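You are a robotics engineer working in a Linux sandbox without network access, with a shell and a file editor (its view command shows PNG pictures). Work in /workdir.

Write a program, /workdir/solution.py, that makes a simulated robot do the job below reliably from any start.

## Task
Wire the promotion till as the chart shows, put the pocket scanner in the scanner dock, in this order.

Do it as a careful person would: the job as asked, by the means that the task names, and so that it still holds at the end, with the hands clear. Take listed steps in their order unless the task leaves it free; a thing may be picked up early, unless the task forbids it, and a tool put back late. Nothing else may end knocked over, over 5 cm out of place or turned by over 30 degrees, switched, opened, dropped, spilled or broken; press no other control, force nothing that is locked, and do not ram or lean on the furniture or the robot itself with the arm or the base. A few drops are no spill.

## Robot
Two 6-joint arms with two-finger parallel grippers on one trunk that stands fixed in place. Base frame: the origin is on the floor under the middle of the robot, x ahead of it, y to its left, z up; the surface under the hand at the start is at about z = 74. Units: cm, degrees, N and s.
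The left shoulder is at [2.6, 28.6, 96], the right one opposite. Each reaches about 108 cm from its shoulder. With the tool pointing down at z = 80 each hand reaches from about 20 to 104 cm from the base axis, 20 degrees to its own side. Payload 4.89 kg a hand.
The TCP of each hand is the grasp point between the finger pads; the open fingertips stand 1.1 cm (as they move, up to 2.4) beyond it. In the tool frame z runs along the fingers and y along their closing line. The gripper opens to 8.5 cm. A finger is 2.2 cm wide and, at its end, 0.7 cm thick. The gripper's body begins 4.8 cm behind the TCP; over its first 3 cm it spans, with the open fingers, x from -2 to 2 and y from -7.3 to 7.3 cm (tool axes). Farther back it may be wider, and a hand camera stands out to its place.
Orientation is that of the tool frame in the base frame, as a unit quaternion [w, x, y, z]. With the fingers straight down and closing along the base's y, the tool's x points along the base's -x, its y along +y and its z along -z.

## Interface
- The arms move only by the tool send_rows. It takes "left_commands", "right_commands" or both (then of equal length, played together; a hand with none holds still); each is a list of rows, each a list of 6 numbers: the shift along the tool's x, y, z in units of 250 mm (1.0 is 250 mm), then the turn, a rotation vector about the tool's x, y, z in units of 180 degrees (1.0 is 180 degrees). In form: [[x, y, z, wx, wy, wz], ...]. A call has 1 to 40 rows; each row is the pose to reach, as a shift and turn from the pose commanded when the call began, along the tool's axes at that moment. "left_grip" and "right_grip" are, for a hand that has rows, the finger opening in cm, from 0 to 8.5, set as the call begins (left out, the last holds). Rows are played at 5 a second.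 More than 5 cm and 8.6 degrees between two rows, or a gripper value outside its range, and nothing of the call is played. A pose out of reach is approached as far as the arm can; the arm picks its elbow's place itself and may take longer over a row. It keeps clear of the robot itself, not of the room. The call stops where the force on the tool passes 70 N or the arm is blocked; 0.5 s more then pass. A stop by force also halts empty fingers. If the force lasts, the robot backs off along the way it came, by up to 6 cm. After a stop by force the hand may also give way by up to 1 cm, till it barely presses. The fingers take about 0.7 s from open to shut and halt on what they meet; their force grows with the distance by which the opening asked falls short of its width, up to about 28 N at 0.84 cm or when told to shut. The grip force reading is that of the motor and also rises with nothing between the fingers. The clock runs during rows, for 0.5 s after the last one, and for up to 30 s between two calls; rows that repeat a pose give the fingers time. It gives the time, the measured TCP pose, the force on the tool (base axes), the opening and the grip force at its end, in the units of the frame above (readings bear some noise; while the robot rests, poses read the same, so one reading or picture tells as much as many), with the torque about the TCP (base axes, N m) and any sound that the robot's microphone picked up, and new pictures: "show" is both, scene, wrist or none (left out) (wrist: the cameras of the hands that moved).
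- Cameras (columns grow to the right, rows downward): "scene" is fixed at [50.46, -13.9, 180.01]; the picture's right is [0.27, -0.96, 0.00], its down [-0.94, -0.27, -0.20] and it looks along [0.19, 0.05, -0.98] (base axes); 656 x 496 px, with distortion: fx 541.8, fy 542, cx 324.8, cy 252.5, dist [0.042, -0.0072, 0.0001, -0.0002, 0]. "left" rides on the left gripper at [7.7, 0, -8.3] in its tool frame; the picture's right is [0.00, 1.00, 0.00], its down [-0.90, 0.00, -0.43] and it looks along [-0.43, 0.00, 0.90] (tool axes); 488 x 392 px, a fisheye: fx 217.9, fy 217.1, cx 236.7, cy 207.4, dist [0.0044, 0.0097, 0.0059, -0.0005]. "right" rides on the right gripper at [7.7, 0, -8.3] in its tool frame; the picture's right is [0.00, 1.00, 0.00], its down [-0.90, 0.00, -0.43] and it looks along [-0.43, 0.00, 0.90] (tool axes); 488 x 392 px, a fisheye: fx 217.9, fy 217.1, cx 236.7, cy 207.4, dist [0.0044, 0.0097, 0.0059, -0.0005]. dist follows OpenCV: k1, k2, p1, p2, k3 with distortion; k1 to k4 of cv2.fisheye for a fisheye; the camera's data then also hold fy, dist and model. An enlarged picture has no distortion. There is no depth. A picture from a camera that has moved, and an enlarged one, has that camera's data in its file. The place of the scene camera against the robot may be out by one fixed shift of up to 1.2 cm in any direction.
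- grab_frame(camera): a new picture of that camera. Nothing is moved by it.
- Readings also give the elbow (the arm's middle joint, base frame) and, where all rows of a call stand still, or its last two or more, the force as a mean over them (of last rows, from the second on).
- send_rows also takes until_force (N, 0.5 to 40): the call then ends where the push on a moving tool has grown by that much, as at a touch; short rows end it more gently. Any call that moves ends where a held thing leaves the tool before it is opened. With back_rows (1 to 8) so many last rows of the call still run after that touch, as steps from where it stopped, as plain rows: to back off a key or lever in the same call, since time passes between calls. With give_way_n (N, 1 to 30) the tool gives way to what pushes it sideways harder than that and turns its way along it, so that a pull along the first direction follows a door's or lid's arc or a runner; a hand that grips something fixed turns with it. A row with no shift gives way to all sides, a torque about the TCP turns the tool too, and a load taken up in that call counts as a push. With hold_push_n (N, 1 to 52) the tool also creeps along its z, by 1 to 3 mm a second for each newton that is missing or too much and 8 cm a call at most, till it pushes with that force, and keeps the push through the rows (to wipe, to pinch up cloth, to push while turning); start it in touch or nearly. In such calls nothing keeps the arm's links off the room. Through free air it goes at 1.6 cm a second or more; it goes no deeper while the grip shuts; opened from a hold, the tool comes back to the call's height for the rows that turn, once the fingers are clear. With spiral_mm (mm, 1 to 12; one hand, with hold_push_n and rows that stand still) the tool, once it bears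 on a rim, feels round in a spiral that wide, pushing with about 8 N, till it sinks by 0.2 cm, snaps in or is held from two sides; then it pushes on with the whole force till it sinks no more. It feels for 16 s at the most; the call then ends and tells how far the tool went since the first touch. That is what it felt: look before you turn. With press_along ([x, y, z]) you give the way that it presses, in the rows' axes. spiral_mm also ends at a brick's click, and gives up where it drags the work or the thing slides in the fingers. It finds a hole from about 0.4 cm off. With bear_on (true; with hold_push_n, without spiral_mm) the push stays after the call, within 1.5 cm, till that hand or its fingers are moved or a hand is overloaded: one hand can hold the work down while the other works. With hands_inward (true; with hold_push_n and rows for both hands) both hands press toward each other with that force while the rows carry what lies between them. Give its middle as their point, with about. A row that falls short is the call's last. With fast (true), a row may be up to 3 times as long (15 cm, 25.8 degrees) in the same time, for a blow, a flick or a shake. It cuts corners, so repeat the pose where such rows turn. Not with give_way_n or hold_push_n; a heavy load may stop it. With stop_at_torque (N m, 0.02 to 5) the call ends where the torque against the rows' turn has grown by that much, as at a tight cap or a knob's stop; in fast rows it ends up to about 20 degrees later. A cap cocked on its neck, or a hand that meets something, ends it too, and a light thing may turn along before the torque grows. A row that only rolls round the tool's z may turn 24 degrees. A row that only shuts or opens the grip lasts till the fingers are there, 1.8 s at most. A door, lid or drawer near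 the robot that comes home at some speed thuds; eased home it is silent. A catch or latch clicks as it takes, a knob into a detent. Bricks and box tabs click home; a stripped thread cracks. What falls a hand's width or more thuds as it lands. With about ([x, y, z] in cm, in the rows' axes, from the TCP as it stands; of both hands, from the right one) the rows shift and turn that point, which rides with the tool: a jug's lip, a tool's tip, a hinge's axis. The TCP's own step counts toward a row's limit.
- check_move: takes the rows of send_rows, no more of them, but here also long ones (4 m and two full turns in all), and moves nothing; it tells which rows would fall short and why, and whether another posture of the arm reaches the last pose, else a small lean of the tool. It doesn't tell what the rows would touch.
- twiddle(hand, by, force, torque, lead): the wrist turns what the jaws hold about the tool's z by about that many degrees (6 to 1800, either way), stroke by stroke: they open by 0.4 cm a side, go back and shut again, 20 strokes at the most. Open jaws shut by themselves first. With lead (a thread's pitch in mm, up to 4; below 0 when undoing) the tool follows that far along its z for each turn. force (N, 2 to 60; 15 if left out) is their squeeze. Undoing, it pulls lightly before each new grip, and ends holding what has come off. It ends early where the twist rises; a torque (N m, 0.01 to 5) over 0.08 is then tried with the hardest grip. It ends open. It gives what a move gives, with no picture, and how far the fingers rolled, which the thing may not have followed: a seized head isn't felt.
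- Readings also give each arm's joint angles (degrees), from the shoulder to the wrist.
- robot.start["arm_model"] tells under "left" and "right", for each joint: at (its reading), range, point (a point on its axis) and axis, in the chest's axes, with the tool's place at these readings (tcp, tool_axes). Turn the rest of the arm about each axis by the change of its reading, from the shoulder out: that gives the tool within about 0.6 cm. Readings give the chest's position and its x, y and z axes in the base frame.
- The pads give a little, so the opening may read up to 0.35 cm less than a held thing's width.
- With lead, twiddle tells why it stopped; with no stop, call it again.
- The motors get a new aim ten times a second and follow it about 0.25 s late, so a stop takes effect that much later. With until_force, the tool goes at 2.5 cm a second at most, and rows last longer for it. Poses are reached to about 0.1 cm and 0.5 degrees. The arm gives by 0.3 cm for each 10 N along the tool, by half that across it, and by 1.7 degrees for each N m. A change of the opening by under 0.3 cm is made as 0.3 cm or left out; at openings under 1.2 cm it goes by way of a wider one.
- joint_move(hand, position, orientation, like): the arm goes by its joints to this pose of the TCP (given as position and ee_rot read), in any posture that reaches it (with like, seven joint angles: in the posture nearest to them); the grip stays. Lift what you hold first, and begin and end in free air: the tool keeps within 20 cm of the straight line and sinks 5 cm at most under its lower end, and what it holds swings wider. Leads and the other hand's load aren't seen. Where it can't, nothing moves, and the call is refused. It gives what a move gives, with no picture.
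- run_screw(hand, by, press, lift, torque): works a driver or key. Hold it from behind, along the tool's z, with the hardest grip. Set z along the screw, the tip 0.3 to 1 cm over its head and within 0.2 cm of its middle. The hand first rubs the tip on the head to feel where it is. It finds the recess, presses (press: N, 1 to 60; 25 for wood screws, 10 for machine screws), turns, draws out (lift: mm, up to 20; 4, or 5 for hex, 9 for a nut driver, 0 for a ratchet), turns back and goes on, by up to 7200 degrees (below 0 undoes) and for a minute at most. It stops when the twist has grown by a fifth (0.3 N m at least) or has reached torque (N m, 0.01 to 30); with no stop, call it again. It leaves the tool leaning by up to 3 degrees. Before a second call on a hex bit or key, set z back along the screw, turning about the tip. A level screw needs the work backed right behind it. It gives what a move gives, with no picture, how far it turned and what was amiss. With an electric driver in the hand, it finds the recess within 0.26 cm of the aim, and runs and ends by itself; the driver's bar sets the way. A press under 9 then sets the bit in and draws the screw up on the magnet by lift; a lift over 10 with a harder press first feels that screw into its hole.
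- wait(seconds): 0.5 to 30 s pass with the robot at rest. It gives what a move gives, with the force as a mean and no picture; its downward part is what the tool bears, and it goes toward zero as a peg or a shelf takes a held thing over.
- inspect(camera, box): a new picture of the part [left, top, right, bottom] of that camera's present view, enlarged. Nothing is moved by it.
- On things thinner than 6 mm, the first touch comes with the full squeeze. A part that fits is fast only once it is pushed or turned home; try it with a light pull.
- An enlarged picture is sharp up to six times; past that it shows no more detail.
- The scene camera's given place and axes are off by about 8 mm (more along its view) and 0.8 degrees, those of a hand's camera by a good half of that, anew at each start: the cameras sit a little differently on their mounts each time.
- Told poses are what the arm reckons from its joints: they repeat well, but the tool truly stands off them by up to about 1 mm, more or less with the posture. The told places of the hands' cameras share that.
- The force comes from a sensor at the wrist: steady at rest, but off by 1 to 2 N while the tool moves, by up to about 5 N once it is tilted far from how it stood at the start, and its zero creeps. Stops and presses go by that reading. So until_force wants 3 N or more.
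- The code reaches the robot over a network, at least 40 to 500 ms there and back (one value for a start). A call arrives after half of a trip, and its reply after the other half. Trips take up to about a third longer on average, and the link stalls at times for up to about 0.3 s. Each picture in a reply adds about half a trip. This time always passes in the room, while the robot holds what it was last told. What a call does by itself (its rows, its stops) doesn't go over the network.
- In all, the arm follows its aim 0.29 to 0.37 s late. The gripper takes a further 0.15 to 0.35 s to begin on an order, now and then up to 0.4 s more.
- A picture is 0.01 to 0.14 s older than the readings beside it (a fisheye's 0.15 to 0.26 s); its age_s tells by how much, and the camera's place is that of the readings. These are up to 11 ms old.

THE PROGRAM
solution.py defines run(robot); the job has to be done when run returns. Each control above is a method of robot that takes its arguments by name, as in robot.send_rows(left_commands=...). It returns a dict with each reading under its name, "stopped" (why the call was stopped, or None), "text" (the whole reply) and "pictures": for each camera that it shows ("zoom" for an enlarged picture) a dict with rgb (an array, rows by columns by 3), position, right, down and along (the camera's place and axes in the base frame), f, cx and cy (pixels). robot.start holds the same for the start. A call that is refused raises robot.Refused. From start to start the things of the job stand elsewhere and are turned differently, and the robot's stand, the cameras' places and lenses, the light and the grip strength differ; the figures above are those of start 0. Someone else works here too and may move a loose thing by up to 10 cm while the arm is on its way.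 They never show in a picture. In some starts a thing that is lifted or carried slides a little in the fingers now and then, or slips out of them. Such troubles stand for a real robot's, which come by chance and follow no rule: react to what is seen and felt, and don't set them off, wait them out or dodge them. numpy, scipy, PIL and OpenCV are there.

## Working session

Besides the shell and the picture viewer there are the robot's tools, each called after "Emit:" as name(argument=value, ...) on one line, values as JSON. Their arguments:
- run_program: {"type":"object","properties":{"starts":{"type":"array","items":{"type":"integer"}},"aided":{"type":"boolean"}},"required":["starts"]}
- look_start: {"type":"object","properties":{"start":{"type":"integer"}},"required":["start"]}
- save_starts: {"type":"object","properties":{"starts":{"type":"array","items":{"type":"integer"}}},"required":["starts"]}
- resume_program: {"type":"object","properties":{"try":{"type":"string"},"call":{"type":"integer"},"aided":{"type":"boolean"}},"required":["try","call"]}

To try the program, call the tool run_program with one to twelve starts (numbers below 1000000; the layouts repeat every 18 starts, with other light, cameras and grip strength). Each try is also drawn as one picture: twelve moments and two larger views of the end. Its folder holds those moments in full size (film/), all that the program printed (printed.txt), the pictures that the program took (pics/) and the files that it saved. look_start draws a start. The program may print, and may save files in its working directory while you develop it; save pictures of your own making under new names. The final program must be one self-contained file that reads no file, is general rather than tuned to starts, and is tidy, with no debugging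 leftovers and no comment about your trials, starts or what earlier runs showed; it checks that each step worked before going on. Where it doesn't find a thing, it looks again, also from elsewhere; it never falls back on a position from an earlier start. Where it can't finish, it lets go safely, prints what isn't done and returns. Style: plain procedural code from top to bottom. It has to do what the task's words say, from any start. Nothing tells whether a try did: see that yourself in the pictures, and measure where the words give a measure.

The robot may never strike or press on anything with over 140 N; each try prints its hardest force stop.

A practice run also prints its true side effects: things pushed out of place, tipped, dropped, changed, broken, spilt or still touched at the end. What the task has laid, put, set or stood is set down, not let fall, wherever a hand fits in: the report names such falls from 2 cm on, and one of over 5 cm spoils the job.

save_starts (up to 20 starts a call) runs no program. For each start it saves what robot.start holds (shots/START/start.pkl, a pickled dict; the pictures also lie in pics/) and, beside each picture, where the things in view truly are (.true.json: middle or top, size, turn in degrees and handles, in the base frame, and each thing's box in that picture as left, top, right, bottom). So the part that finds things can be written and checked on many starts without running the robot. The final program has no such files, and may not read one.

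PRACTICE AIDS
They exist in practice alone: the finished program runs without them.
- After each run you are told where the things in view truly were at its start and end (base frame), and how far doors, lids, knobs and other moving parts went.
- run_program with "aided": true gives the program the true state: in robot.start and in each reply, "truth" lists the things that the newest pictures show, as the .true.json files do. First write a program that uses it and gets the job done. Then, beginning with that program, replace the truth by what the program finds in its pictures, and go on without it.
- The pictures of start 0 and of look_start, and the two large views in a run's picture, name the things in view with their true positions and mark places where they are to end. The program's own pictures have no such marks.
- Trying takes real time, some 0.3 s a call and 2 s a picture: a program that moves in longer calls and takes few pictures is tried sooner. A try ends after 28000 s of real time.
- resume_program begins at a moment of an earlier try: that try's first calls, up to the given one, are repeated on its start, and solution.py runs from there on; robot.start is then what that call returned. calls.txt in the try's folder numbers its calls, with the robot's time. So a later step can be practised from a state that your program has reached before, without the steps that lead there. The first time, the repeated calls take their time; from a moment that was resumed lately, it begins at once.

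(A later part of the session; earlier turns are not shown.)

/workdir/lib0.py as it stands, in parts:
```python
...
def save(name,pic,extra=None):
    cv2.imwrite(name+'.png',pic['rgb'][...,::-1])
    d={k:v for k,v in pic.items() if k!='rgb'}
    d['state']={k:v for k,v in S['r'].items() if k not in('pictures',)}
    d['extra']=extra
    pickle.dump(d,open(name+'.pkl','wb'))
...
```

Emit:
run_program(starts=[36,51,55,58,59,61,62,64,65,66,69,70])

```text
start 36: the program ran to its end; ended at 798 s after 519 calls; force stops 0; side effects: none; picture: runs/018_start36/film.png
truly, at the start (base frame, cm): yellow lead middle [64.3, 16.2, 74.5]; yellow plug middle [72.2, 13.5, 74.6], turned -67.0 degrees; yellow plug middle [68.0, 23.5, 74.6], turned -70.0 degrees; blue lead middle [64.2, 22.3, 74.3]; blue plug middle [71.8, 8.9, 74.6], turned -91.0 degrees; blue plug middle [74.5, 34.9, 74.6], turned -93.0 degrees; green lead middle [56.8, 22.0, 70.5]; green plug middle [67.7, 2.3, 74.9], turned -95.0 degrees; green plug middle [66.5, 42.5, 74.9], turned -81.0 degrees; white lead middle [64.8, -16.7, 74.2]; white plug middle [74.7, 0.0, 74.6], turned -90.0 degrees; white plug middle [74.4, -33.3, 74.6], turned -91.0 degrees; red lead middle [66.4, -24.6, 74.4]; red plug middle [67.8, -14.9, 74.6], turned -55.0 degrees; red plug middle [75.9, -28.0, 74.6], turned -66.0 degrees; pocket scanner middle [75.3, -44.3, 79.0], turned 90.0 degrees
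truly, at the end (base frame, cm): yellow lead middle [73.5, 16.9, 76.6]; yellow plug middle [79.8, 11.4, 77.0], turned -90.0 degrees; yellow plug middle [79.8, 22.5, 77.0], turned -90.0 degrees; blue lead middle [70.7, 20.3, 75.3]; blue plug middle [79.6, 7.2, 77.0], turned -90.0 degrees; blue plug middle [79.6, 33.5, 77.0], turned -90.0 degrees; green lead middle [67.6, 23.3, 74.9]; green plug middle [79.6, 3.0, 77.0], turned -91.0 degrees; green plug middle [79.6, 44.0, 77.0], turned -90.0 degrees; white lead middle [69.8, -17.8, 75.1]; white plug middle [79.6, -1.2, 77.0], turned -90.0 degrees; white plug middle [79.5, -34.5, 77.0], turned -90.0 degrees; red lead middle [73.2, -12.4, 76.5]; red plug middle [79.6, -5.4, 77.0], turned -90.0 degrees; red plug middle [79.5, -19.5, 77.0], turned -90.0 degrees; pocket scanner middle [85.6, -34.3, 81.6], turned 90.0 degrees

start 51: the program ran to its end; ended at 1160 s after 698 calls; force stops 0; side effects: none; picture: runs/018_start51/film.png
truly, at the start (base frame, cm): yellow lead middle [67.9, 27.5, 74.5]; yellow plug middle [75.2, 23.3, 74.6], turned -79.0 degrees; yellow plug middle [72.9, 33.8, 74.6], turned -83.0 degrees; blue lead middle [68.6, 32.1, 74.3]; blue plug middle [73.5, 18.2, 74.6], turned -98.0 degrees; blue plug middle [81.4, 42.2, 74.6], turned -105.0 degrees; green lead middle [65.9, 33.1, 74.3]; green plug middle [80.7, 14.7, 74.6], turned -84.0 degrees; green plug middle [75.3, 55.3, 74.6], turned -78.0 degrees; white lead middle [74.2, -21.7, 74.3]; white plug middle [77.4, -1.0, 74.6], turned -74.0 degrees; white plug middle [86.8, -32.9, 74.6], turned -74.0 degrees; red lead middle [70.7, -3.8, 74.3]; red plug middle [76.0, 4.1, 74.6], turned -82.0 degrees; red plug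 middle [78.1, -9.8, 74.6], turned -82.0 degrees; pocket scanner middle [78.2, -34.7, 79.0], turned -56.0 degrees
truly, at the end (base frame, cm): yellow lead middle [78.5, 26.9, 76.6]; yellow plug middle [84.8, 21.4, 77.0], turned -90.0 degrees; yellow plug middle [84.8, 32.5, 77.0], turned -90.0 degrees; blue lead middle [75.5, 30.6, 75.4]; blue plug middle [84.6, 17.1, 77.0], turned -90.0 degrees; blue plug middle [84.6, 43.5, 77.0], turned -90.0 degrees; green lead middle [74.1, 32.8, 75.0]; green plug middle [84.6, 13.0, 77.0], turned -90.0 degrees; green plug middle [84.6, 54.0, 77.0], turned -90.0 degrees; white lead middle [78.8, -9.9, 76.6]; white plug middle [84.6, 8.8, 77.0], turned -90.0 degrees; white plug middle [84.5, -24.5, 77.0], turned -90.0 degrees; red lead middle [78.2, -2.5, 76.7]; red plug middle [84.6, 4.5, 77.0], turned -90.0 degrees; red plug middle [84.5, -9.5, 77.0], turned -90.0 degrees; pocket scanner middle [90.5, -24.6, 81.6], turned -90.0 degrees

start 55: the program ran to its end; ended at 928 s after 585 calls; force stops 0; side effects: none; picture: runs/018_start55/film.png
truly, at the start (base frame, cm): yellow lead middle [74.0, 34.3, 74.3]; yellow plug middle [79.8, 28.4, 74.6], turned -93.0 degrees; yellow plug middle [80.6, 39.5, 74.6], turned -94.0 degrees; blue lead middle [74.5, 38.3, 74.3]; blue plug middle [79.2, 23.8, 74.6], turned -104.0 degrees; blue plug middle [87.1, 47.8, 74.6], turned -109.0 degrees; green lead middle [70.7, 36.7, 74.3]; green plug middle [85.7, 18.5, 74.6], turned -81.0 degrees; green plug middle [78.4, 58.9, 74.6], turned -80.0 degrees; white lead middle [75.9, -3.7, 74.3]; white plug middle [85.7, 12.8, 74.6], turned -90.0 degrees; white plug middle [85.6, -20.5, 74.6], turned -90.0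 degrees; red lead middle [76.2, 3.5, 74.3]; red plug middle [86.3, 3.8, 74.6], turned -131.0 degrees; red plug middle [75.6, -5.2, 74.6], turned -129.0 degrees; pocket scanner middle [80.0, -26.0, 79.0], turned 63.0 degrees
truly, at the end (base frame, cm): yellow lead middle [83.5, 31.9, 76.6]; yellow plug middle [89.8, 26.4, 77.0], turned -90.0 degrees; yellow plug middle [89.8, 37.5, 77.0], turned -90.0 degrees; blue lead middle [80.5, 35.5, 75.4]; blue plug middle [89.6, 22.2, 77.0], turned -90.0 degrees; blue plug middle [89.6, 48.5, 77.0], turned -90.0 degrees; green lead middle [79.2, 37.9, 75.0]; green plug middle [89.6, 18.0, 77.0], turned -90.0 degrees; green plug middle [89.6, 59.0, 77.0], turned -90.0 degrees; white lead middle [81.4, -3.6, 75.5]; white plug middle [89.6, 13.7, 77.0], turned -90.0 degrees; white plug middle [89.5, -19.6, 77.0], turned -90.0 degrees; red lead middle [83.2, 2.5, 76.0]; red plug middle [89.6, 9.5, 77.0], turned -90.0 degrees; red plug middle [89.5, -4.5, 77.0], turned -90.0 degrees; pocket scanner middle [95.6, -19.6, 81.6], turned 90.0 degrees

start 58: the program ran to its end; ended at 846 s after 510 calls; force stops 0; side effects: none; picture: runs/018_start58/film.png
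truly, at the start (base frame, cm): yellow lead middle [64.4, 21.1, 74.3]; yellow plug middle [71.0, 16.1, 74.6], turned -86.0 degrees; yellow plug middle [70.2, 27.1, 74.6], turned -86.0 degrees; blue lead middle [60.9, 24.5, 74.5]; blue plug middle [71.0, 11.6, 74.6], turned -89.0 degrees; blue plug middle [68.6, 37.8, 74.6], turned -89.0 degrees; green lead middle [61.5, 28.6, 74.2]; green plug middle [72.2, 7.9, 74.6], turned -91.0 degrees; green plug middle [73.2, 48.9, 74.6], turned -91.0 degrees; white lead middle [60.6, -15.4, 74.2]; white plug middle [66.5, 3.0, 74.6], turned -77.0 degrees; white plug middle [73.7, -29.5, 74.6], turned -77.0 degrees; red lead middle [65.5, -10.2, 74.3]; red plug middle [70.6, -2.2, 74.6], turned -81.0 degrees; red plug middle [72.9, -16.1, 74.6], turned -81.0 degrees; pocket scanner middle [76.4, -7.4, 79.0], turned -2.0 degrees
truly, at the end (base frame, cm): yellow lead middle [73.5, 21.9, 76.6]; yellow plug middle [79.8, 16.4, 77.0], turned -90.0 degrees; yellow plug middle [79.7, 27.5, 77.0], turned -90.0 degrees; blue lead middle [70.7, 25.3, 75.3]; blue plug middle [79.6, 12.2, 77.0], turned -90.0 degrees; blue plug middle [79.6, 38.5, 77.0], turned -90.0 degrees; green lead middle [67.6, 28.5, 74.9]; green plug middle [79.6, 8.0, 77.0], turned -90.0 degrees; green plug middle [79.6, 49.0, 77.0], turned -90.0 degrees; white lead middle [70.0, -12.8, 75.1]; white plug middle [79.6, 3.8, 77.0], turned -90.0 degrees; white plug middle [79.6, -29.5, 77.0], turned -90.0 degrees; red lead middle [73.2, -7.4, 76.4]; red plug middle [79.6, -0.4, 77.0], turned -90.0 degrees; red plug middle [79.6, -14.5, 77.0], turned -90.0 degrees; pocket scanner middle [85.7, -29.6, 81.6], turned -90.0 degrees

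start 59: the program ran to its end; ended at 868 s after 561 calls; force stops 0; side effects: none; picture: runs/018_start59/film.png
truly, at the start (base frame, cm): yellow lead middle [62.6, 25.2, 74.3]; yellow plug middle [67.7, 18.6, 74.6], turned -101.0 degrees; yellow plug middle [69.8, 29.4, 74.6], turned -101.0 degrees; blue lead middle [58.9, 26.7, 74.1]; blue plug middle [68.2, 13.9, 74.6], turned -88.0 degrees; blue plug middle [67.8, 40.1, 74.6], turned -86.0 degrees; green lead middle [59.3, 28.4, 74.1]; green plug middle [68.6, 8.0, 74.6], turned -94.0 degrees; green plug middle [72.9, 48.8, 74.6], turned -93.0 degrees; white lead middle [62.9, -13.3, 74.2]; white plug middle [73.1, 3.0, 74.6], turned -92.0 degrees; white plug middle [72.1, -30.3, 74.6], turned -92.0 degrees; red lead middle [66.6, -11.0, 74.3]; red plug middle [71.5, -2.8, 74.6], turned -78.0 degrees; red plug middle [74.3, -16.6, 74.6], turned -78.0 degrees; pocket scanner middle [72.2, -23.5, 79.0], turned -164.0 degrees
truly, at the end (base frame, cm): yellow lead middle [73.5, 21.9, 76.7]; yellow plug middle [79.8, 16.4, 77.0], turned -90.0 degrees; yellow plug middle [79.8, 27.5, 77.0], turned -90.0 degrees; blue lead middle [70.5, 25.4, 75.4]; blue plug middle [79.6, 12.2, 77.0], turned -90.0 degrees; blue plug middle [79.6, 38.5, 77.0], turned -90.0 degrees; green lead middle [69.1, 28.6, 75.0]; green plug middle [79.6, 8.0, 77.0], turned -90.0 degrees; green plug middle [79.6, 49.0, 77.0], turned -90.0 degrees; white lead middle [69.9, -12.9, 75.1]; white plug middle [79.5, 3.7, 77.0], turned -90.0 degrees; white plug middle [79.5, -29.5, 77.0], turned -90.0 degrees; red lead middle [73.2, -7.5, 76.5]; red plug middle [79.6, -0.4, 77.0], turned -90.0 degrees; red plug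 middle [79.5, -14.5, 77.0], turned -90.0 degrees; pocket scanner middle [85.6, -29.7, 81.6], turned -90.0 degrees

start 61: the program ran to its end; ended at 948 s after 504 calls; force stops 0; side effects: none; picture: runs/018_start61/film.png
truly, at the start (base frame, cm): yellow lead middle [67.7, 24.8, 74.3]; yellow plug middle [74.9, 20.6, 74.6], turned -78.0 degrees; yellow plug middle [72.6, 31.5, 74.6], turned -78.0 degrees; blue lead middle [64.8, 23.0, 74.3]; blue plug middle [77.0, 12.7, 74.6], turned -75.0 degrees; blue plug middle [70.0, 38.1, 74.6], turned -75.0 degrees; green lead middle [58.5, 31.9, 73.8]; green plug middle [65.7, 9.6, 74.6], turned -101.0 degrees; green plug middle [73.6, 49.8, 74.6], turned -101.0 degrees; white lead middle [66.9, -11.1, 74.2]; white plug middle [76.5, 5.6, 74.6], turned -90.0 degrees; white plug middle [76.8, -27.7, 74.6], turned -90.0 degrees; red lead middle [64.4, -16.2, 74.6]; red plug middle [68.6, -7.7, 74.7], turned -75.0 degrees; red plug middle [72.4, -21.3, 74.6], turned -75.0 degrees; pocket scanner middle [86.7, -39.7, 79.0], turned 173.0 degrees
truly, at the end (base frame, cm): yellow lead middle [73.5, 21.9, 76.6]; yellow plug middle [79.8, 16.4, 77.0], turned -90.0 degrees; yellow plug middle [79.8, 27.5, 77.0], turned -90.0 degrees; blue lead middle [70.7, 25.3, 75.3]; blue plug middle [79.6, 12.2, 77.0], turned -90.0 degrees; blue plug middle [79.6, 38.5, 77.0], turned -90.0 degrees; green lead middle [67.6, 28.7, 75.0]; green plug middle [79.6, 8.0, 77.0], turned -90.0 degrees; green plug middle [79.6, 49.0, 77.0], turned -90.0 degrees; white lead middle [69.8, -12.8, 75.1]; white plug middle [79.6, 3.7, 77.0], turned -90.0 degrees; white plug middle [79.5, -29.5, 77.0], turned -90.0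 degrees; red lead middle [73.2, -7.5, 76.5]; red plug middle [79.6, -0.4, 77.0], turned -90.0 degrees; red plug middle [79.5, -14.5, 77.0], turned -90.0 degrees; pocket scanner middle [85.4, -29.5, 81.6], turned 90.0 degrees

start 62: the program ran to its end; ended at 970 s after 516 calls; force stops 0; side effects: none; picture: runs/018_start62/film.png
truly, at the start (base frame, cm): yellow lead middle [63.9, 25.8, 74.5]; yellow plug middle [71.7, 22.6, 74.6], turned -71.0 degrees; yellow plug middle [67.9, 33.1, 74.6], turned -71.0 degrees; blue lead middle [67.0, 30.4, 74.3]; blue plug middle [75.4, 16.9, 74.6], turned -92.0 degrees; blue plug middle [76.5, 43.1, 74.6], turned -92.0 degrees; green lead middle [54.1, 31.2, 68.5]; green plug middle [65.1, 13.3, 75.0], turned -87.0 degrees; green plug middle [59.9, 55.3, 74.7], turned -52.0 degrees; white lead middle [63.8, -7.8, 74.2]; white plug middle [72.8, 9.3, 74.6], turned -87.0 degrees; white plug middle [74.3, -24.0, 74.6], turned -87.0 degrees; red lead middle [64.4, -6.0, 74.3]; red plug middle [69.6, 2.0, 74.6], turned -81.0 degrees; red plug middle [71.8, -11.9, 74.6], turned -81.0 degrees; pocket scanner middle [72.8, -3.3, 79.0], turned 71.0 degrees
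truly, at the end (base frame, cm): yellow lead middle [73.5, 26.9, 76.6]; yellow plug middle [79.8, 21.4, 77.0], turned -90.0 degrees; yellow plug middle [79.8, 32.5, 77.0], turned -90.0 degrees; blue lead middle [70.8, 30.3, 75.3]; blue plug middle [79.6, 17.2, 77.0], turned -90.0 degrees; blue plug middle [79.6, 43.5, 77.0], turned -90.0 degrees; green lead middle [67.6, 33.7, 75.0]; green plug middle [79.6, 13.0, 77.0], turned -90.0 degrees; green plug middle [79.6, 54.0, 77.0], turned -90.0 degrees; white lead middle [69.7, -7.8, 75.1]; white plug middle [79.6, 8.7, 77.0], turned -90.0 degrees; white plug middle [79.5, -24.5, 77.0], turned -90.0 degrees; red lead middle [73.2, -2.5, 76.5]; red plug middle [79.6, 4.6, 77.0], turned -90.0 degrees; red plug middle [79.5, -9.5, 77.0], turned -90.0 degrees; pocket scanner middle [85.6, -24.5, 81.6], turned 90.0 degrees

start 64: the program ran to its end; ended at 1133 s after 539 calls; force stops 0; side effects: none; picture: runs/018_start64/film.png
truly, at the start (base frame, cm): yellow lead middle [71.3, 34.7, 74.3]; yellow plug middle [76.1, 27.9, 74.6], turned -102.0 degrees; yellow plug middle [78.5, 38.8, 74.6], turned -103.0 degrees; blue lead middle [70.7, 37.0, 74.3]; blue plug middle [79.8, 23.9, 74.6], turned -90.0 degrees; blue plug middle [79.7, 50.2, 74.6], turned -90.0 degrees; green lead middle [60.6, 30.8, 70.2]; green plug middle [72.8, 11.9, 74.9], turned -91.0 degrees; green plug middle [68.7, 52.2, 74.8], turned -77.0 degrees; white lead middle [67.4, 3.3, 74.2]; white plug middle [81.6, 16.3, 74.6], turned -107.0 degrees; white plug middle [71.8, -15.5, 74.6], turned -107.0 degrees; red lead middle [73.4, -4.9, 74.3]; red plug middle [79.9, 2.0, 74.6], turned -91.0 degrees; red plug middle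 [79.7, -12.1, 74.6], turned -91.0 degrees; pocket scanner middle [78.9, -31.1, 79.0], turned -144.0 degrees
truly, at the end (base frame, cm): yellow lead middle [78.5, 31.9, 76.7]; yellow plug middle [84.8, 26.4, 77.0], turned -90.0 degrees; yellow plug middle [84.8, 37.5, 77.0], turned -90.0 degrees; blue lead middle [75.7, 35.3, 75.3]; blue plug middle [84.6, 22.2, 77.0], turned -90.0 degrees; blue plug middle [84.6, 48.5, 77.0], turned -90.0 degrees; green lead middle [73.0, 38.1, 74.9]; green plug middle [84.6, 18.0, 77.0], turned -90.0 degrees; green plug middle [84.6, 59.0, 77.0], turned -90.0 degrees; white lead middle [75.0, -2.6, 75.1]; white plug middle [84.6, 13.7, 77.0], turned -90.0 degrees; white plug middle [84.5, -19.5, 77.0], turned -90.0 degrees; red lead middle [78.2, 2.5, 76.5]; red plug middle [84.6, 9.5, 77.0], turned -90.0 degrees; red plug middle [84.6, -4.5, 77.0], turned -90.0 degrees; pocket scanner middle [90.7, -19.6, 81.6], turned -90.0 degrees

start 65: the program ran to its end; ended at 801 s after 513 calls; force stops 0; side effects: none; picture: runs/018_start65/film.png
truly, at the start (base frame, cm): yellow lead middle [68.5, 23.7, 74.3]; yellow plug middle [73.0, 16.6, 74.6], turned -106.0 degrees; yellow plug middle [76.0, 27.3, 74.6], turned -106.0 degrees; blue lead middle [59.6, 29.2, 74.2]; blue plug middle [65.5, 14.3, 74.6], turned -103.0 degrees; blue plug middle [71.3, 40.0, 74.6], turned -103.0 degrees; green lead middle [56.6, 29.3, 70.5]; green plug middle [67.7, 9.7, 74.9], turned -94.0 degrees; green plug middle [66.3, 50.0, 74.9], turned -80.0 degrees; white lead middle [64.5, -11.5, 74.2]; white plug middle [74.3, 5.2, 74.6], turned -87.0 degrees; white plug middle [74.6, -28.1, 74.6], turned -91.0 degrees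; red lead middle [65.4, -4.4, 74.3]; red plug middle [73.5, 0.0, 74.6], turned -112.0 degrees; red plug middle [69.2, -13.3, 74.6], turned -110.0 degrees; pocket scanner middle [76.2, -8.0, 79.0], turned -65.0 degrees
truly, at the end (base frame, cm): yellow lead middle [73.5, 21.9, 76.7]; yellow plug middle [79.7, 16.3, 77.0], turned -90.0 degrees; yellow plug middle [79.8, 27.5, 77.0], turned -90.0 degrees; blue lead middle [70.7, 25.3, 75.3]; blue plug middle [79.6, 12.2, 77.0], turned -90.0 degrees; blue plug middle [79.6, 38.5, 77.0], turned -90.0 degrees; green lead middle [67.6, 28.3, 74.9]; green plug middle [79.6, 8.0, 77.0], turned -90.0 degrees; green plug middle [79.6, 49.0, 77.0], turned -90.0 degrees; white lead middle [69.7, -13.0, 76.4]; white plug middle [79.5, 3.7, 77.0], turned -90.0 degrees; white plug middle [79.5, -29.5, 77.0], turned -90.0 degrees; red lead middle [73.2, -7.5, 76.2]; red plug middle [79.5, -0.4, 76.9], turned -90.0 degrees; red plug middle [79.5, -14.5, 77.0], turned -90.0 degrees; pocket scanner middle [85.6, -29.5, 81.6], turned -90.0 degrees

start 66: the program ran to its end; ended at 993 s after 614 calls; force stops 0; side effects: none; picture: runs/018_start66/film.png
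truly, at the start (base frame, cm): yellow lead middle [66.3, 28.4, 74.3]; yellow plug middle [73.9, 24.9, 74.6], turned -73.0 degrees; yellow plug middle [70.7, 35.5, 74.6], turned -73.0 degrees; blue lead middle [64.9, 30.6, 74.3]; blue plug middle [76.5, 19.7, 74.6], turned -78.0 degrees; blue plug middle [70.9, 45.4, 74.6], turned -78.0 degrees; green lead middle [57.1, 37.0, 72.2]; green plug middle [65.3, 15.2, 74.7], turned -101.0 degrees; green plug middle [71.2, 55.6, 74.6], turned -94.0 degrees; white lead middle [59.9, -8.0, 74.2]; white plug middle [65.9, 10.3, 74.6], turned -78.0 degrees; white plug middle [72.9, -22.2, 74.6], turned -78.0 degrees; red lead middle [65.4, -9.0, 74.3]; red plug middle [67.0, 0.4, 74.6], turned -57.0 degrees; red plug middle [74.6, -11.5, 74.6], turned -57.0 degrees; pocket scanner middle [80.8, -0.5, 79.0], turned 128.0 degrees
truly, at the end (base frame, cm): yellow lead middle [73.5, 26.9, 76.6]; yellow plug middle [79.8, 21.4, 77.0], turned -90.0 degrees; yellow plug middle [79.8, 32.5, 77.0], turned -90.0 degrees; blue lead middle [70.7, 30.4, 75.3]; blue plug middle [79.6, 17.2, 77.0], turned -90.0 degrees; blue plug middle [79.6, 43.5, 77.0], turned -90.0 degrees; green lead middle [67.6, 33.7, 75.0]; green plug middle [79.6, 13.0, 77.0], turned -90.0 degrees; green plug middle [79.6, 54.0, 77.0], turned -90.0 degrees; white lead middle [69.8, -7.7, 75.1]; white plug middle [79.6, 8.8, 77.0], turned -90.0 degrees; white plug middle [79.6, -24.5, 77.0], turned -90.0 degrees; red lead middle [73.2, -2.4, 76.5]; red plug middle [79.6, 4.6, 77.0], turned -90.0 degrees; red plug middle [79.6, -9.5, 77.0], turned -90.0 degrees; pocket scanner middle [85.5, -24.5, 81.6], turned -90.0 degrees

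start 69: the program ran to its end; ended at 1008 s after 565 calls; force stops 0; side effects: none; picture: runs/018_start69/film.png
truly, at the start (base frame, cm): yellow lead middle [67.9, 27.5, 74.5]; yellow plug middle [75.2, 23.3, 74.6], turned -79.0 degrees; yellow plug middle [72.9, 33.8, 74.6], turned -83.0 degrees; blue lead middle [68.6, 32.1, 74.3]; blue plug middle [73.5, 18.2, 74.6], turned -98.0 degrees; blue plug middle [81.4, 42.2, 74.6], turned -105.0 degrees; green lead middle [65.9, 33.1, 74.3]; green plug middle [80.7, 14.7, 74.6], turned -84.0 degrees; green plug middle [75.3, 55.3, 74.6], turned -78.0 degrees; white lead middle [74.2, -21.7, 74.3]; white plug middle [77.4, -1.0, 74.6], turned -74.0 degrees; white plug middle [86.8, -32.9, 74.6], turned -74.0 degrees; red lead middle [70.7, -3.8, 74.3]; red plug middle [76.0, 4.1, 74.6], turned -82.0 degrees; red plug middle [78.1, -9.8, 74.6], turned -82.0 degrees; pocket scanner middle [78.2, -34.7, 79.0], turned -56.0 degrees
truly, at the end (base frame, cm): yellow lead middle [78.5, 26.9, 76.6]; yellow plug middle [84.8, 21.4, 77.0], turned -90.0 degrees; yellow plug middle [84.8, 32.5, 77.0], turned -90.0 degrees; blue lead middle [75.5, 30.6, 75.4]; blue plug middle [84.6, 17.2, 77.0], turned -90.0 degrees; blue plug middle [84.6, 43.5, 77.0], turned -90.0 degrees; green lead middle [74.1, 32.8, 75.0]; green plug middle [84.6, 13.0, 77.0], turned -90.0 degrees; green plug middle [84.6, 54.0, 77.0], turned -90.0 degrees; white lead middle [75.7, -9.8, 75.1]; white plug middle [84.5, 8.7, 77.0], turned -90.0 degrees; white plug middle [84.5, -24.5, 77.0], turned -90.0 degrees; red lead middle [78.2, -2.5, 76.3]; red plug middle [84.5, 4.5, 77.0], turned -90.0 degrees; red plug middle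 [84.5, -9.5, 77.0], turned -90.0 degrees; pocket scanner middle [90.6, -24.7, 81.6], turned -90.0 degrees

start 70: the program ran to its end; ended at 835 s after 548 calls; force stops 0; side effects: none; picture: runs/018_start70/film.png
truly, at the start (base frame, cm): yellow lead middle [72.5, 21.4, 74.3]; yellow plug middle [80.4, 18.9, 74.6], turned -66.0 degrees; yellow plug middle [75.9, 29.0, 74.6], turned -66.0 degrees; blue lead middle [70.1, 26.7, 74.3]; blue plug middle [77.0, 12.6, 74.6], turned -98.0 degrees; blue plug middle [81.6, 38.0, 74.6], turned -96.0 degrees; green lead middle [69.9, 26.9, 74.3]; green plug middle [81.6, 7.1, 74.6], turned -88.0 degrees; green plug middle [80.1, 48.1, 74.6], turned -86.0 degrees; white lead middle [69.8, -12.9, 74.2]; white plug middle [79.5, 3.8, 74.6], turned -90.0 degrees; white plug middle [79.5, -29.5, 74.6], turned -90.0 degrees; red lead middle [74.5, -11.8, 74.3]; red plug middle [82.3, -6.4, 74.6], turned -103.0 degrees; red plug middle [79.1, -20.1, 74.6], turned -103.0 degrees; pocket scanner middle [70.8, -24.1, 79.0], turned 112.0 degrees
truly, at the end (base frame, cm): yellow lead middle [78.5, 21.9, 76.6]; yellow plug middle [84.8, 16.3, 77.0], turned -90.0 degrees; yellow plug middle [84.8, 27.4, 77.0], turned -90.0 degrees; blue lead middle [75.4, 25.6, 75.4]; blue plug middle [84.6, 12.2, 77.0], turned -90.0 degrees; blue plug middle [84.6, 38.5, 77.0], turned -90.0 degrees; green lead middle [74.0, 27.6, 75.0]; green plug middle [84.6, 8.0, 77.0], turned -90.0 degrees; green plug middle [84.6, 49.0, 77.0], turned -90.0 degrees; white lead middle [74.7, -12.9, 75.1]; white plug middle [84.6, 3.7, 77.0], turned -90.0 degrees; white plug middle [84.5, -29.5, 77.0], turned -90.0 degrees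; red lead middle [78.2, -7.5, 76.5]; red plug middle [84.6, -0.4, 77.0], turned -90.0 degrees; red plug middle [84.5, -14.5, 77.0], turned -90.0 degrees; pocket scanner middle [90.6, -29.7, 81.6], turned 89.0 degrees
```

```bash
cd /workdir && python3 brief.py runs/018_start*/printed.txt | grep -v "^The till" | cut -c1-1100
```

```text
== 018_start36
 |6 park:N ;82 SCAN/w ;137 SCAN/w ok ;169 dock/w ok ;198 CARD/y ok ;230 reader/y ok ;260 display/b ok ;292 DISPLAY/b ok ;325 BELL/g ok ;356 bell/g ok ;385 printer/r ok ;418 PRINT/r ok |6 docked:T
== 018_start51
 |6 park:N ;84 printer/r ;136 BELL/g ok ;169 bell/g ok ;199 dock/w ok ;236 SCAN/w ok ;268 CARD/y ok ;300 reader/y ok ;331 display/b ok ;361 DISPLAY/b ok ;392 printer/r ok ;424 PRINT/r |24 MISS-1.07 chk(PRINT/r)None ;470 PRINT/r |5 SIDLET SLID[-2.28 -4.74] |4 chk(PRINT/r)None ;517 PRINT/r |5 SIDLET |24 ok chk(SCAN/w)None ;601 SCAN/w ok |6 docked:T
== 018_start55
 |6 park:N ;79 printer/r ;134 PRINT/r |24 ok ;168 printer/r LEFT NOCARRY chk(printer/r)None ;198 printer/r |24 ok chk(printer/r)0.17 MISS-0.1 AGAIN ;243 BELL/g ok ;273 bell/g ok ;302 dock/w ok ;334 SCAN/w SLID[1.46 1.06] ok ;368 reader/y ok ;401 CARD/y |5 |5 SIDLET NOGRIP NOPICK ;424 CARD/y |5 SIDLET |24 ok ;459 display/b ok ;489 DISPLAY/b |24 ok |6 docked:T
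== 018_start58
 |6 park:N ;80 PRINT/r ;134 bell/g ok ;164 BELL/g ok ;194 CARD/y ok ;225 reader/y ok ;255 DISPLAY/b ok ;285 display/b ok ;315 dock/w ok ;347 SCAN/w ok ;378 printer/r ok ;411 PRINT/r ok |6 docked:T
== 018_start59
 |6 park:N ;84 PRINT/r ;139 SCAN/w ok ;170 dock/w |24 MISS-0.44 chk(dock/w)None ;206 dock/w ok ;235 reader/y ok ;268 CARD/y |5 SIDLET ok ;305 DISPLAY/b ok ;336 display/b ok ;367 bell/g ok ;397 BELL/g ok ;429 printer/r ok ;461 PRINT/r ok |6 docked:T
== 018_start61
 ;84 PRINT/r ;116 DISPLAY/b ok ;147 display/b ok ;176 dock/w ok ;211 SCAN/w ok ;244 CARD/y ok ;276 reader/y ok ;308 bell/g ok ;338 BELL/g ok ;372 printer/r ok ;404 PRINT/r ok |6 docked:T
== 018_start62
 |6 park:N ;80 printer/r ;137 display/b ok ;168 DISPLAY/b ok ;200 dock/w ok ;232 SCAN/w ok ;262 CARD/y ok ;293 reader/y |5 ok ;323 bell/g ok ;355 BELL/g ok ;386 printer/r ok ;419 PRINT/r ok |6 docked:T
== 018_start64
 |6 park:N ;79 printer/r ;132 SCAN/w ok ;165 dock/w ok ;198 DISPLAY/b ok ;231 display/b ok ;262 PRINT/r ok ;295 printer/r ok ;329 reader/y ok ;360 CARD/y ok ;390 bell/g ok ;422 BELL/g NOGRIP NOPICK ;441 BELL/g ok |6 docked:T
== 018_start65
 |6 park:N ;80 PRINT/r ;135 dock/w ok ;167 SCAN/w ok ;198 PRINT/r |24 ok ;229 printer/r ok ;260 reader/y ok ;290 CARD/y ok ;321 display/b ok ;353 DISPLAY/b ok ;385 BELL/g ok ;418 bell/g ok |6 docked:T
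== 018_start66
 LEFT carry:F stand:F park:N pick:N ;80 printer/r ;158 DISPLAY/b ok ;191 display/b ok ;224 CARD/y ok ;256 reader/y ok ;288 bell/g ok ;320 BELL/g ok ;354 dock/w ok ;388 SCAN/w ok ;420 printer/r ok ;453 PRINT/r ok |5 park:N docked:F |5 park:N docked:F |6 docked:T
== 018_start69
 |6 park:N ;80 printer/r ;133 BELL/g ok ;165 bell/g ok ;194 dock/w SLID[-4.57 -5.17] ok ;231 SCAN/w ok ;264 CARD/y ok ;296 reader/y ok ;326 display/b |24 ok ;356 DISPLAY/b ok ;387 printer/r ok ;418 PRINT/r NOCARRY chk(PRINT/r)None ;460 PRINT/r ok |6 docked:T
== 018_start70
 |6 park:N ;80 PRINT/r ;135 PRINT/r ok ;168 printer/r ok ;199 BELL/g ok ;230 bell/g ok ;261 CARD/y ok ;293 reader/y ok ;322 dock/w ok ;354 SCAN/w |24 MISS-0.94 |4 chk(SCAN/w)None ;390 SCAN/w ok ;421 display/b ok ;451 DISPLAY/b ok |6 docked:T
```

```bash
cd /workdir && grep -E "^\[(42[4-9]|4[3-9][0-9]|5[0-4][0-9])\|" runs/018_start51/printed.txt | grep -v -E "fit_lying|measure_sock|lower_onto" | cut -c1-190; ls runs/018_start51/pics | awk -F_ '$1>=424 && $1<=545' | grep png | tr '\n' ' '
```

```text
[437|719] find_plug left the till's PRINT socket/red the receipt printer/red -> <[76.4   4.41 74.6 ] [ 0.   0.  22.5]> 
[444|727] hover_over_plug left red -> <[76.18  4.31 74.61] [ 0.1  0.2 19.9]> 
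[447|732]    send left 5 [] at [75.4, 3.99, 76.75] F [1.4, 0.5, 0.5] gap 2.27 0.3
[448|734] grip_plug left False -> <[-0.09  0.    2.79] [-180.   -15.6  180. ]> 1.65
[448|734] pick_plug left red -> <[-0.09  0.    2.79] [-180.   -15.6  180. ]> 
[451|738]   fit070 fit_held_plug red <[81.67  4.52 77.18] [-0.1  1.1 -0.2]> share 0.53 n1 0.1s 
[451|738] fit_held_plug left red -> (<[-0.32 -0.07  2.67] [ 180.   -16.8 -179.9]>, 0.53) 
[451|738] slid? [-0.88 -1.28] False
[451|738] carry_plug left the till's PRINT socket/red -> <[-0.09 -0.07  2.79] [-180.   -15.6  180. ]> 
[453|743]    send left 24 ['STOP14 the force on the tool '] at [82.75, 4.59, 79.69] F [-0.9, -0.1, -1.6] gap 1.59 36.9
[453|743] push_home left the till's PRINT socket/red -> False rel [-1.07 -0.06  0.01] heldy -0.07
[455|749]    send left 4 [] at [78.89, 4.59, 77.31] F [0.8, -0.6, 0.8] gap 1.59 36.9
[455|749] put_plug_down left the till's PRINT socket/red -> None 
[458|755] plug_in left the till's PRINT socket/red -> False 
[462|760]   fit071 sticks_out red <[84.39  4.49 77.  ] [ 0.4  3.  -1.2]> share 0.58 n3 0.2s 
[466|767]   fit072 sticks_out red <[83.79  4.67 76.99] [1.3 1.7 0.9]> share 0.59 n3 0.1s 
[466|767] sticks_out left the till's PRINT socket/red -> None 
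[481|789] find_plug left the till's PRINT socket/red the receipt printer/red -> <[80.23  4.13 74.6 ] [0.  0.  7.5]> 
[488|797] hover_over_plug left red -> <[80.36  4.04 74.61] [ 0.2 -0.2  5.8]> 
[491|801]    send left 5 ['STOP5 the force on the tool '] at [79.5, 3.91, 77.6] F [0.5, -0.1, 1.8] gap 2.32 0.7
[494|807]    send left 5 [] at [77.11, 3.71, 76.73] F [0.1, 0.1, 0.3] gap 2.27 0.3
[495|810]    send left 12 [] at [79.44, 3.93, 76.77] F [-0.2, -0.4, 0.3] gap 2.27 0.0
[495|810] sidle_up left -> True 
[496|812] grip_plug left False -> <[-0.34  0.    2.35] [ 180.   -14.8 -180. ]> 1.65
[496|812] pick_plug left red -> <[-0.34  0.    2.35] [ 180.   -14.8 -180. ]> 
[499|816]   fit079 fit_held_plug red <[81.53  4.68 77.74] [-0.3  9.3 -0.4]> share 0.30 n1 0.1s 
[499|816]   fit080 fit_held_plug red <[81.49  4.67 78.06] [-0.3 11.2 -0.4]> share 0.39 n9 0.4s 
[499|816] fit_held_plug left red -> (<[-0.55  0.01  1.36] [ 180.   -26.4 -179.9]>, 0.39) 
[499|816] slid? [-2.28 -4.74] True
[499|816] carry_plug left the till's PRINT socket/red -> <[-0.55  0.01  1.36] [ 180.   -26.4 -179.9]> 
[502|823]    send left 4 ['STOP7 the force on the tool '] at [78.82, 4.53, 76.66] F [1.1, -0.5, 0.2] gap 1.65 34.5
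[502|823] put_plug_down left the till's PRINT socket/red -> None 
[505|829] plug_in left the till's PRINT socket/red -> False 
[509|835]   fit081 sticks_out red <[84.38  4.41 77.  ] [1.5 1.2 1.9]> share 0.55 n3 0.1s 
[513|842]   fit082 sticks_out red <[84.24  4.57 77.01] [-0.3 -0.3 -0.2]> share 0.49 n3 0.2s 
[513|842] sticks_out left the till's PRINT socket/red -> None 
[522|855] find_plug left the till's PRINT socket/red the receipt printer/red -> <[81.31  4.5  74.6 ] [0.  0.  7.5]> 
[529|863] hover_over_plug left red -> <[81.68  4.64 74.61] [0.3 0.2 5.8]> 
[532|867]    send left 5 ['STOP6 the force on the tool '] at [80.91, 4.56, 77.43] F [-0.1, 1.0, 1.6] gap 2.35 0.2
[535|873]    send left 5 [] at [78.42, 4.31, 76.79] F [0.2, -0.3, -0.3] gap 2.35 0.0
[536|877]    send left 12 [] at [80.84, 4.54, 76.77] F [-0.1, -0.3, -1.2] gap 2.35 0.0
[536|877] sidle_up left -> True 
[537|878] grip_plug left False -> <[-0.27 -0.    2.33] [ 180.   -14.8 -180. ]> 1.59
[537|878] pick_plug left red -> <[-0.27 -0.    2.33] [ 180.   -14.8 -180. ]> 
[540|882]   fit089 fit_held_plug red <[81.79  4.64 76.89] [-0.1 -3.3 -0.3]> share 0.73 n1 0.0s 
[540|882] fit_held_plug left red -> (<[-0.5   0.01  2.53] [-180.   -11.8 -179.9]>, 0.73) 
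[540|882] slid? [-0.43 -0.16] False
[540|882] carry_plug left the till's PRINT socket/red -> <[-0.27  0.01  2.33] [ 180.   -14.8 -180. ]> 
[542|889]    send left 24 ['heard: snap', 'STOP23 the force on the tool '] at [83.64, 4.55, 79.21] F [-2.3, -0.9, -0.3] gap 1.59 37.4
[542|889] push_home left the till's PRINT socket/red -> True rel [-0.14 -0.03  0.01] heldy 0.01
[545|895] plug_in left the till's PRINT socket/red -> True 
[546|897]    send left  ['heard: pop'] at [82.78, 4.55, 93.01] F [-0.4, -0.4, -1.2] gap 5.97 0.1
[549|900]   fit090 sticks_out red <[84.61  4.59 77.  ] [-0.2  0.3 -0.2]> share 0.99 n3 0.1s 
[549|900] sticks_out left the till's PRINT socket/red -> -0.02 
[549|900] wire_end the till's PRINT socket/red the receipt printer/red -> None 
425_zoom.png 435_zoom.png 440_zoom.png 443_right.png 447_zoom.png 451_zoom.png 458_zoom.png 468_zoom.png 474_zoom.png 477_left.png 479_left.png 481_left.png 483_left.png 485_left.png 487_left.png 491_zoom.png 494_zoom.png 502_zoom.png 513_zoom.png 518_zoom.png 522_zoom.png 525_left.png 527_left.png 529_left.png 531_left.png 533_left.png 537_zoom.png 540_zoom.png 
```

```bash
cd /workdir && grep -E "^\[(41[8-9]|4[2-8][0-9])\|" runs/018_start69/printed.txt | grep -v -E "fit_lying|measure_sock|lower_onto" | cut -c1-190; echo; grep -E "scanner|send|plain" runs/018_start66/printed.txt | grep -v -E "dock/white|check_move" | sed -n '1,22p' | cut -c1-190
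```

```text
[431|764] find_plug left the till's PRINT socket/red the receipt printer/red -> <[76.34  4.28 74.6 ] [ 0.   0.  22.5]> 
[438|773] hover_over_plug left red -> <[76.28  4.37 74.61] [-0.2  0.4 22.3]> 
[441|778]    send left 5 [] at [75.54, 4.09, 76.73] F [1.6, 0.2, 2.0] gap 2.35 0.3
[442|781] grip_plug left False -> <[-0.03  0.    2.85] [-180.   -15.3  180. ]> 1.65
[442|781] pick_plug left red -> <[-0.03  0.    2.85] [-180.   -15.3  180. ]> 
[443|783] carry_plug left the till's PRINT socket/red -> None 
[445|787]    send left 4 [] at [75.52, 4.08, 77.36] F [2.1, 0.3, 1.4] gap 1.65 43.5
[445|787] put_plug_down left the till's PRINT socket/red -> None 
[448|793] plug_in left the till's PRINT socket/red -> False 
[452|799]   fit069 sticks_out red <[84.42  4.57 77.01] [ 2.1  1.2 -0.5]> share 0.59 n3 0.1s 
[456|806]   fit070 sticks_out red <[84.13  4.6  77.01] [-21.6  -4.    0.4]> share 0.43 n3 0.1s 
[456|806] sticks_out left the till's PRINT socket/red -> None 
[473|834] find_plug left the till's PRINT socket/red the receipt printer/red -> <[77.3   4.41 74.6 ] [ 0.   0.  22.5]> 
[480|842] hover_over_plug left red -> <[77.06  4.35 74.61] [-0.3 -0.2 21. ]> 
[483|848]    send left 5 [] at [76.24, 4.02, 76.88] F [0.8, -0.7, 5.4] gap 2.27 0.1
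[484|850] grip_plug left False -> <[-0.23 -0.    2.44] [-179.9  -15.   179.6]> 1.6
[484|850] pick_plug left red -> <[-0.23 -0.    2.44] [-179.9  -15.   179.6]> 
[487|854]   fit077 fit_held_plug red <[81.93  4.7  76.82] [ 0.  -9.9 -0.2]> share 0.70 n1 0.0s 
[487|854] fit_held_plug left red -> (<[-0.44  0.06  2.71] [ 180.    -5.1 -179.9]>, 0.70) 
[487|854] slid? [-0.68  0.58] False
[487|854] carry_plug left the till's PRINT socket/red -> <[-0.23  0.06  2.44] [-179.9  -15.   179.6]> 
[489|862]    send left 24 ['heard: snap'] at [83.8, 4.61, 79.15] F [-15.6, 1.7, 1.2] gap 1.6 42.8
[489|862] push_home left the till's PRINT socket/red -> True rel [-0.06  0.04 -0.16] heldy 0.06

[83|124] spot_scanner 73.11 -16.60 -> [80.35 -1.1  79.  ] 
[87|129]   fit001 fit_scanner teal <[80.88 -0.63 78.99] [-0.1 -0.1 37.4]> share 0.97 n6 0.4s 
[87|129] fit_scanner [80.35 -1.1  79.  ] -> (<[80.88 -0.63 78.99] [-0.1 -0.1 37.4]>, 0.97) 
[87|129] find_scanner -> True 
[88|129] choose_scanner_grasp -> (3, 1.40, 20) 
[91|135]   fit002 pick_scanner teal <[80.9  -0.65 78.99] [ 0.   0.  37.8]> share 0.84 n1 0.1s 
[92|139]    send right 4 [] at [80.83, -0.48, 83.02] F [0.4, 0.6, 0.0] gap 4.84 0.0
[93|141] pick_scanner -> <[ 1.22 -0.    3.84] [160.2  -0.1 -90.2]> 
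[94|141]   fit003 fit_held_scanner teal <[80.98 -0.68 78.95] [  -0.4   -0.2 -142.4]> share 0.73 n1 0.1s 
[94|141]   fit004 fit_held_scanner teal <[80.98 -0.68 78.95] [  -0.5   -0.2 -142.4]> share 0.73 n12 0.4s 
[94|141] fit_held_scanner -> <[ 1.22 -0.    3.84] [160.2  -0.1 -90.2]> 
[98|156]    send right  ['STOP7 the held thing left th'] at [82.6, -39.47, 86.5] F [1.3, 1.2, -0.2] gap 0.0 29.7
[98|156] carry_scanner -> False 
[98|156] stand_scanner 0.60 -> False 
[100|160] park_scanner -> None 
[102|164] spot_scanner 73.11 -16.60 -> [ 76.15 -37.4   79.  ] 
[106|169]   fit005 fit_scanner teal <[ 75.32 -38.76  79.28] [  0.4   0.1 -94.4]> share 0.41 n6 0.8s 
[106|169] fit_scanner [ 76.15 -37.4   79.  ] -> (<[ 78.14 -39.81  75.37] [20.5 89.8 13.4]>, 0.94) 
[107|169] plainness -> 0.00 
[111|177] plainness -> 0.11 
[111|177] find_scanner -> True 
[113|177] choose_scanner_grasp -> (0, 2.20, 60) 
```

```bash
cd /workdir && python3 - <<'E'
from PIL import Image, ImageDraw
import glob
fs=['477_left','487_left','491_zoom','494_zoom','502_zoom','513_zoom','537_zoom','540_zoom']
import os
al=sorted(os.listdir('runs/018_start51/pics')); al=[a[:-4] for a in al if a.endswith('png')]
i=al.index('540_zoom'); fs+=al[i+1:i+5]
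W=400;im=Image.new('RGB',(4*W,3*W))
for k,f in enumerate(fs):
    p=Image.open(f'runs/018_start51/pics/{f}.png').convert('RGB'); p.thumbnail((W,W)); im.paste(p,(k%4*W,k//4*W)); ImageDraw.Draw(im).text((k%4*W+4,k//4*W+4),f,fill=(255,255,0))
im.save('/tmp/m.png')
E
```

```text
(no output)
```

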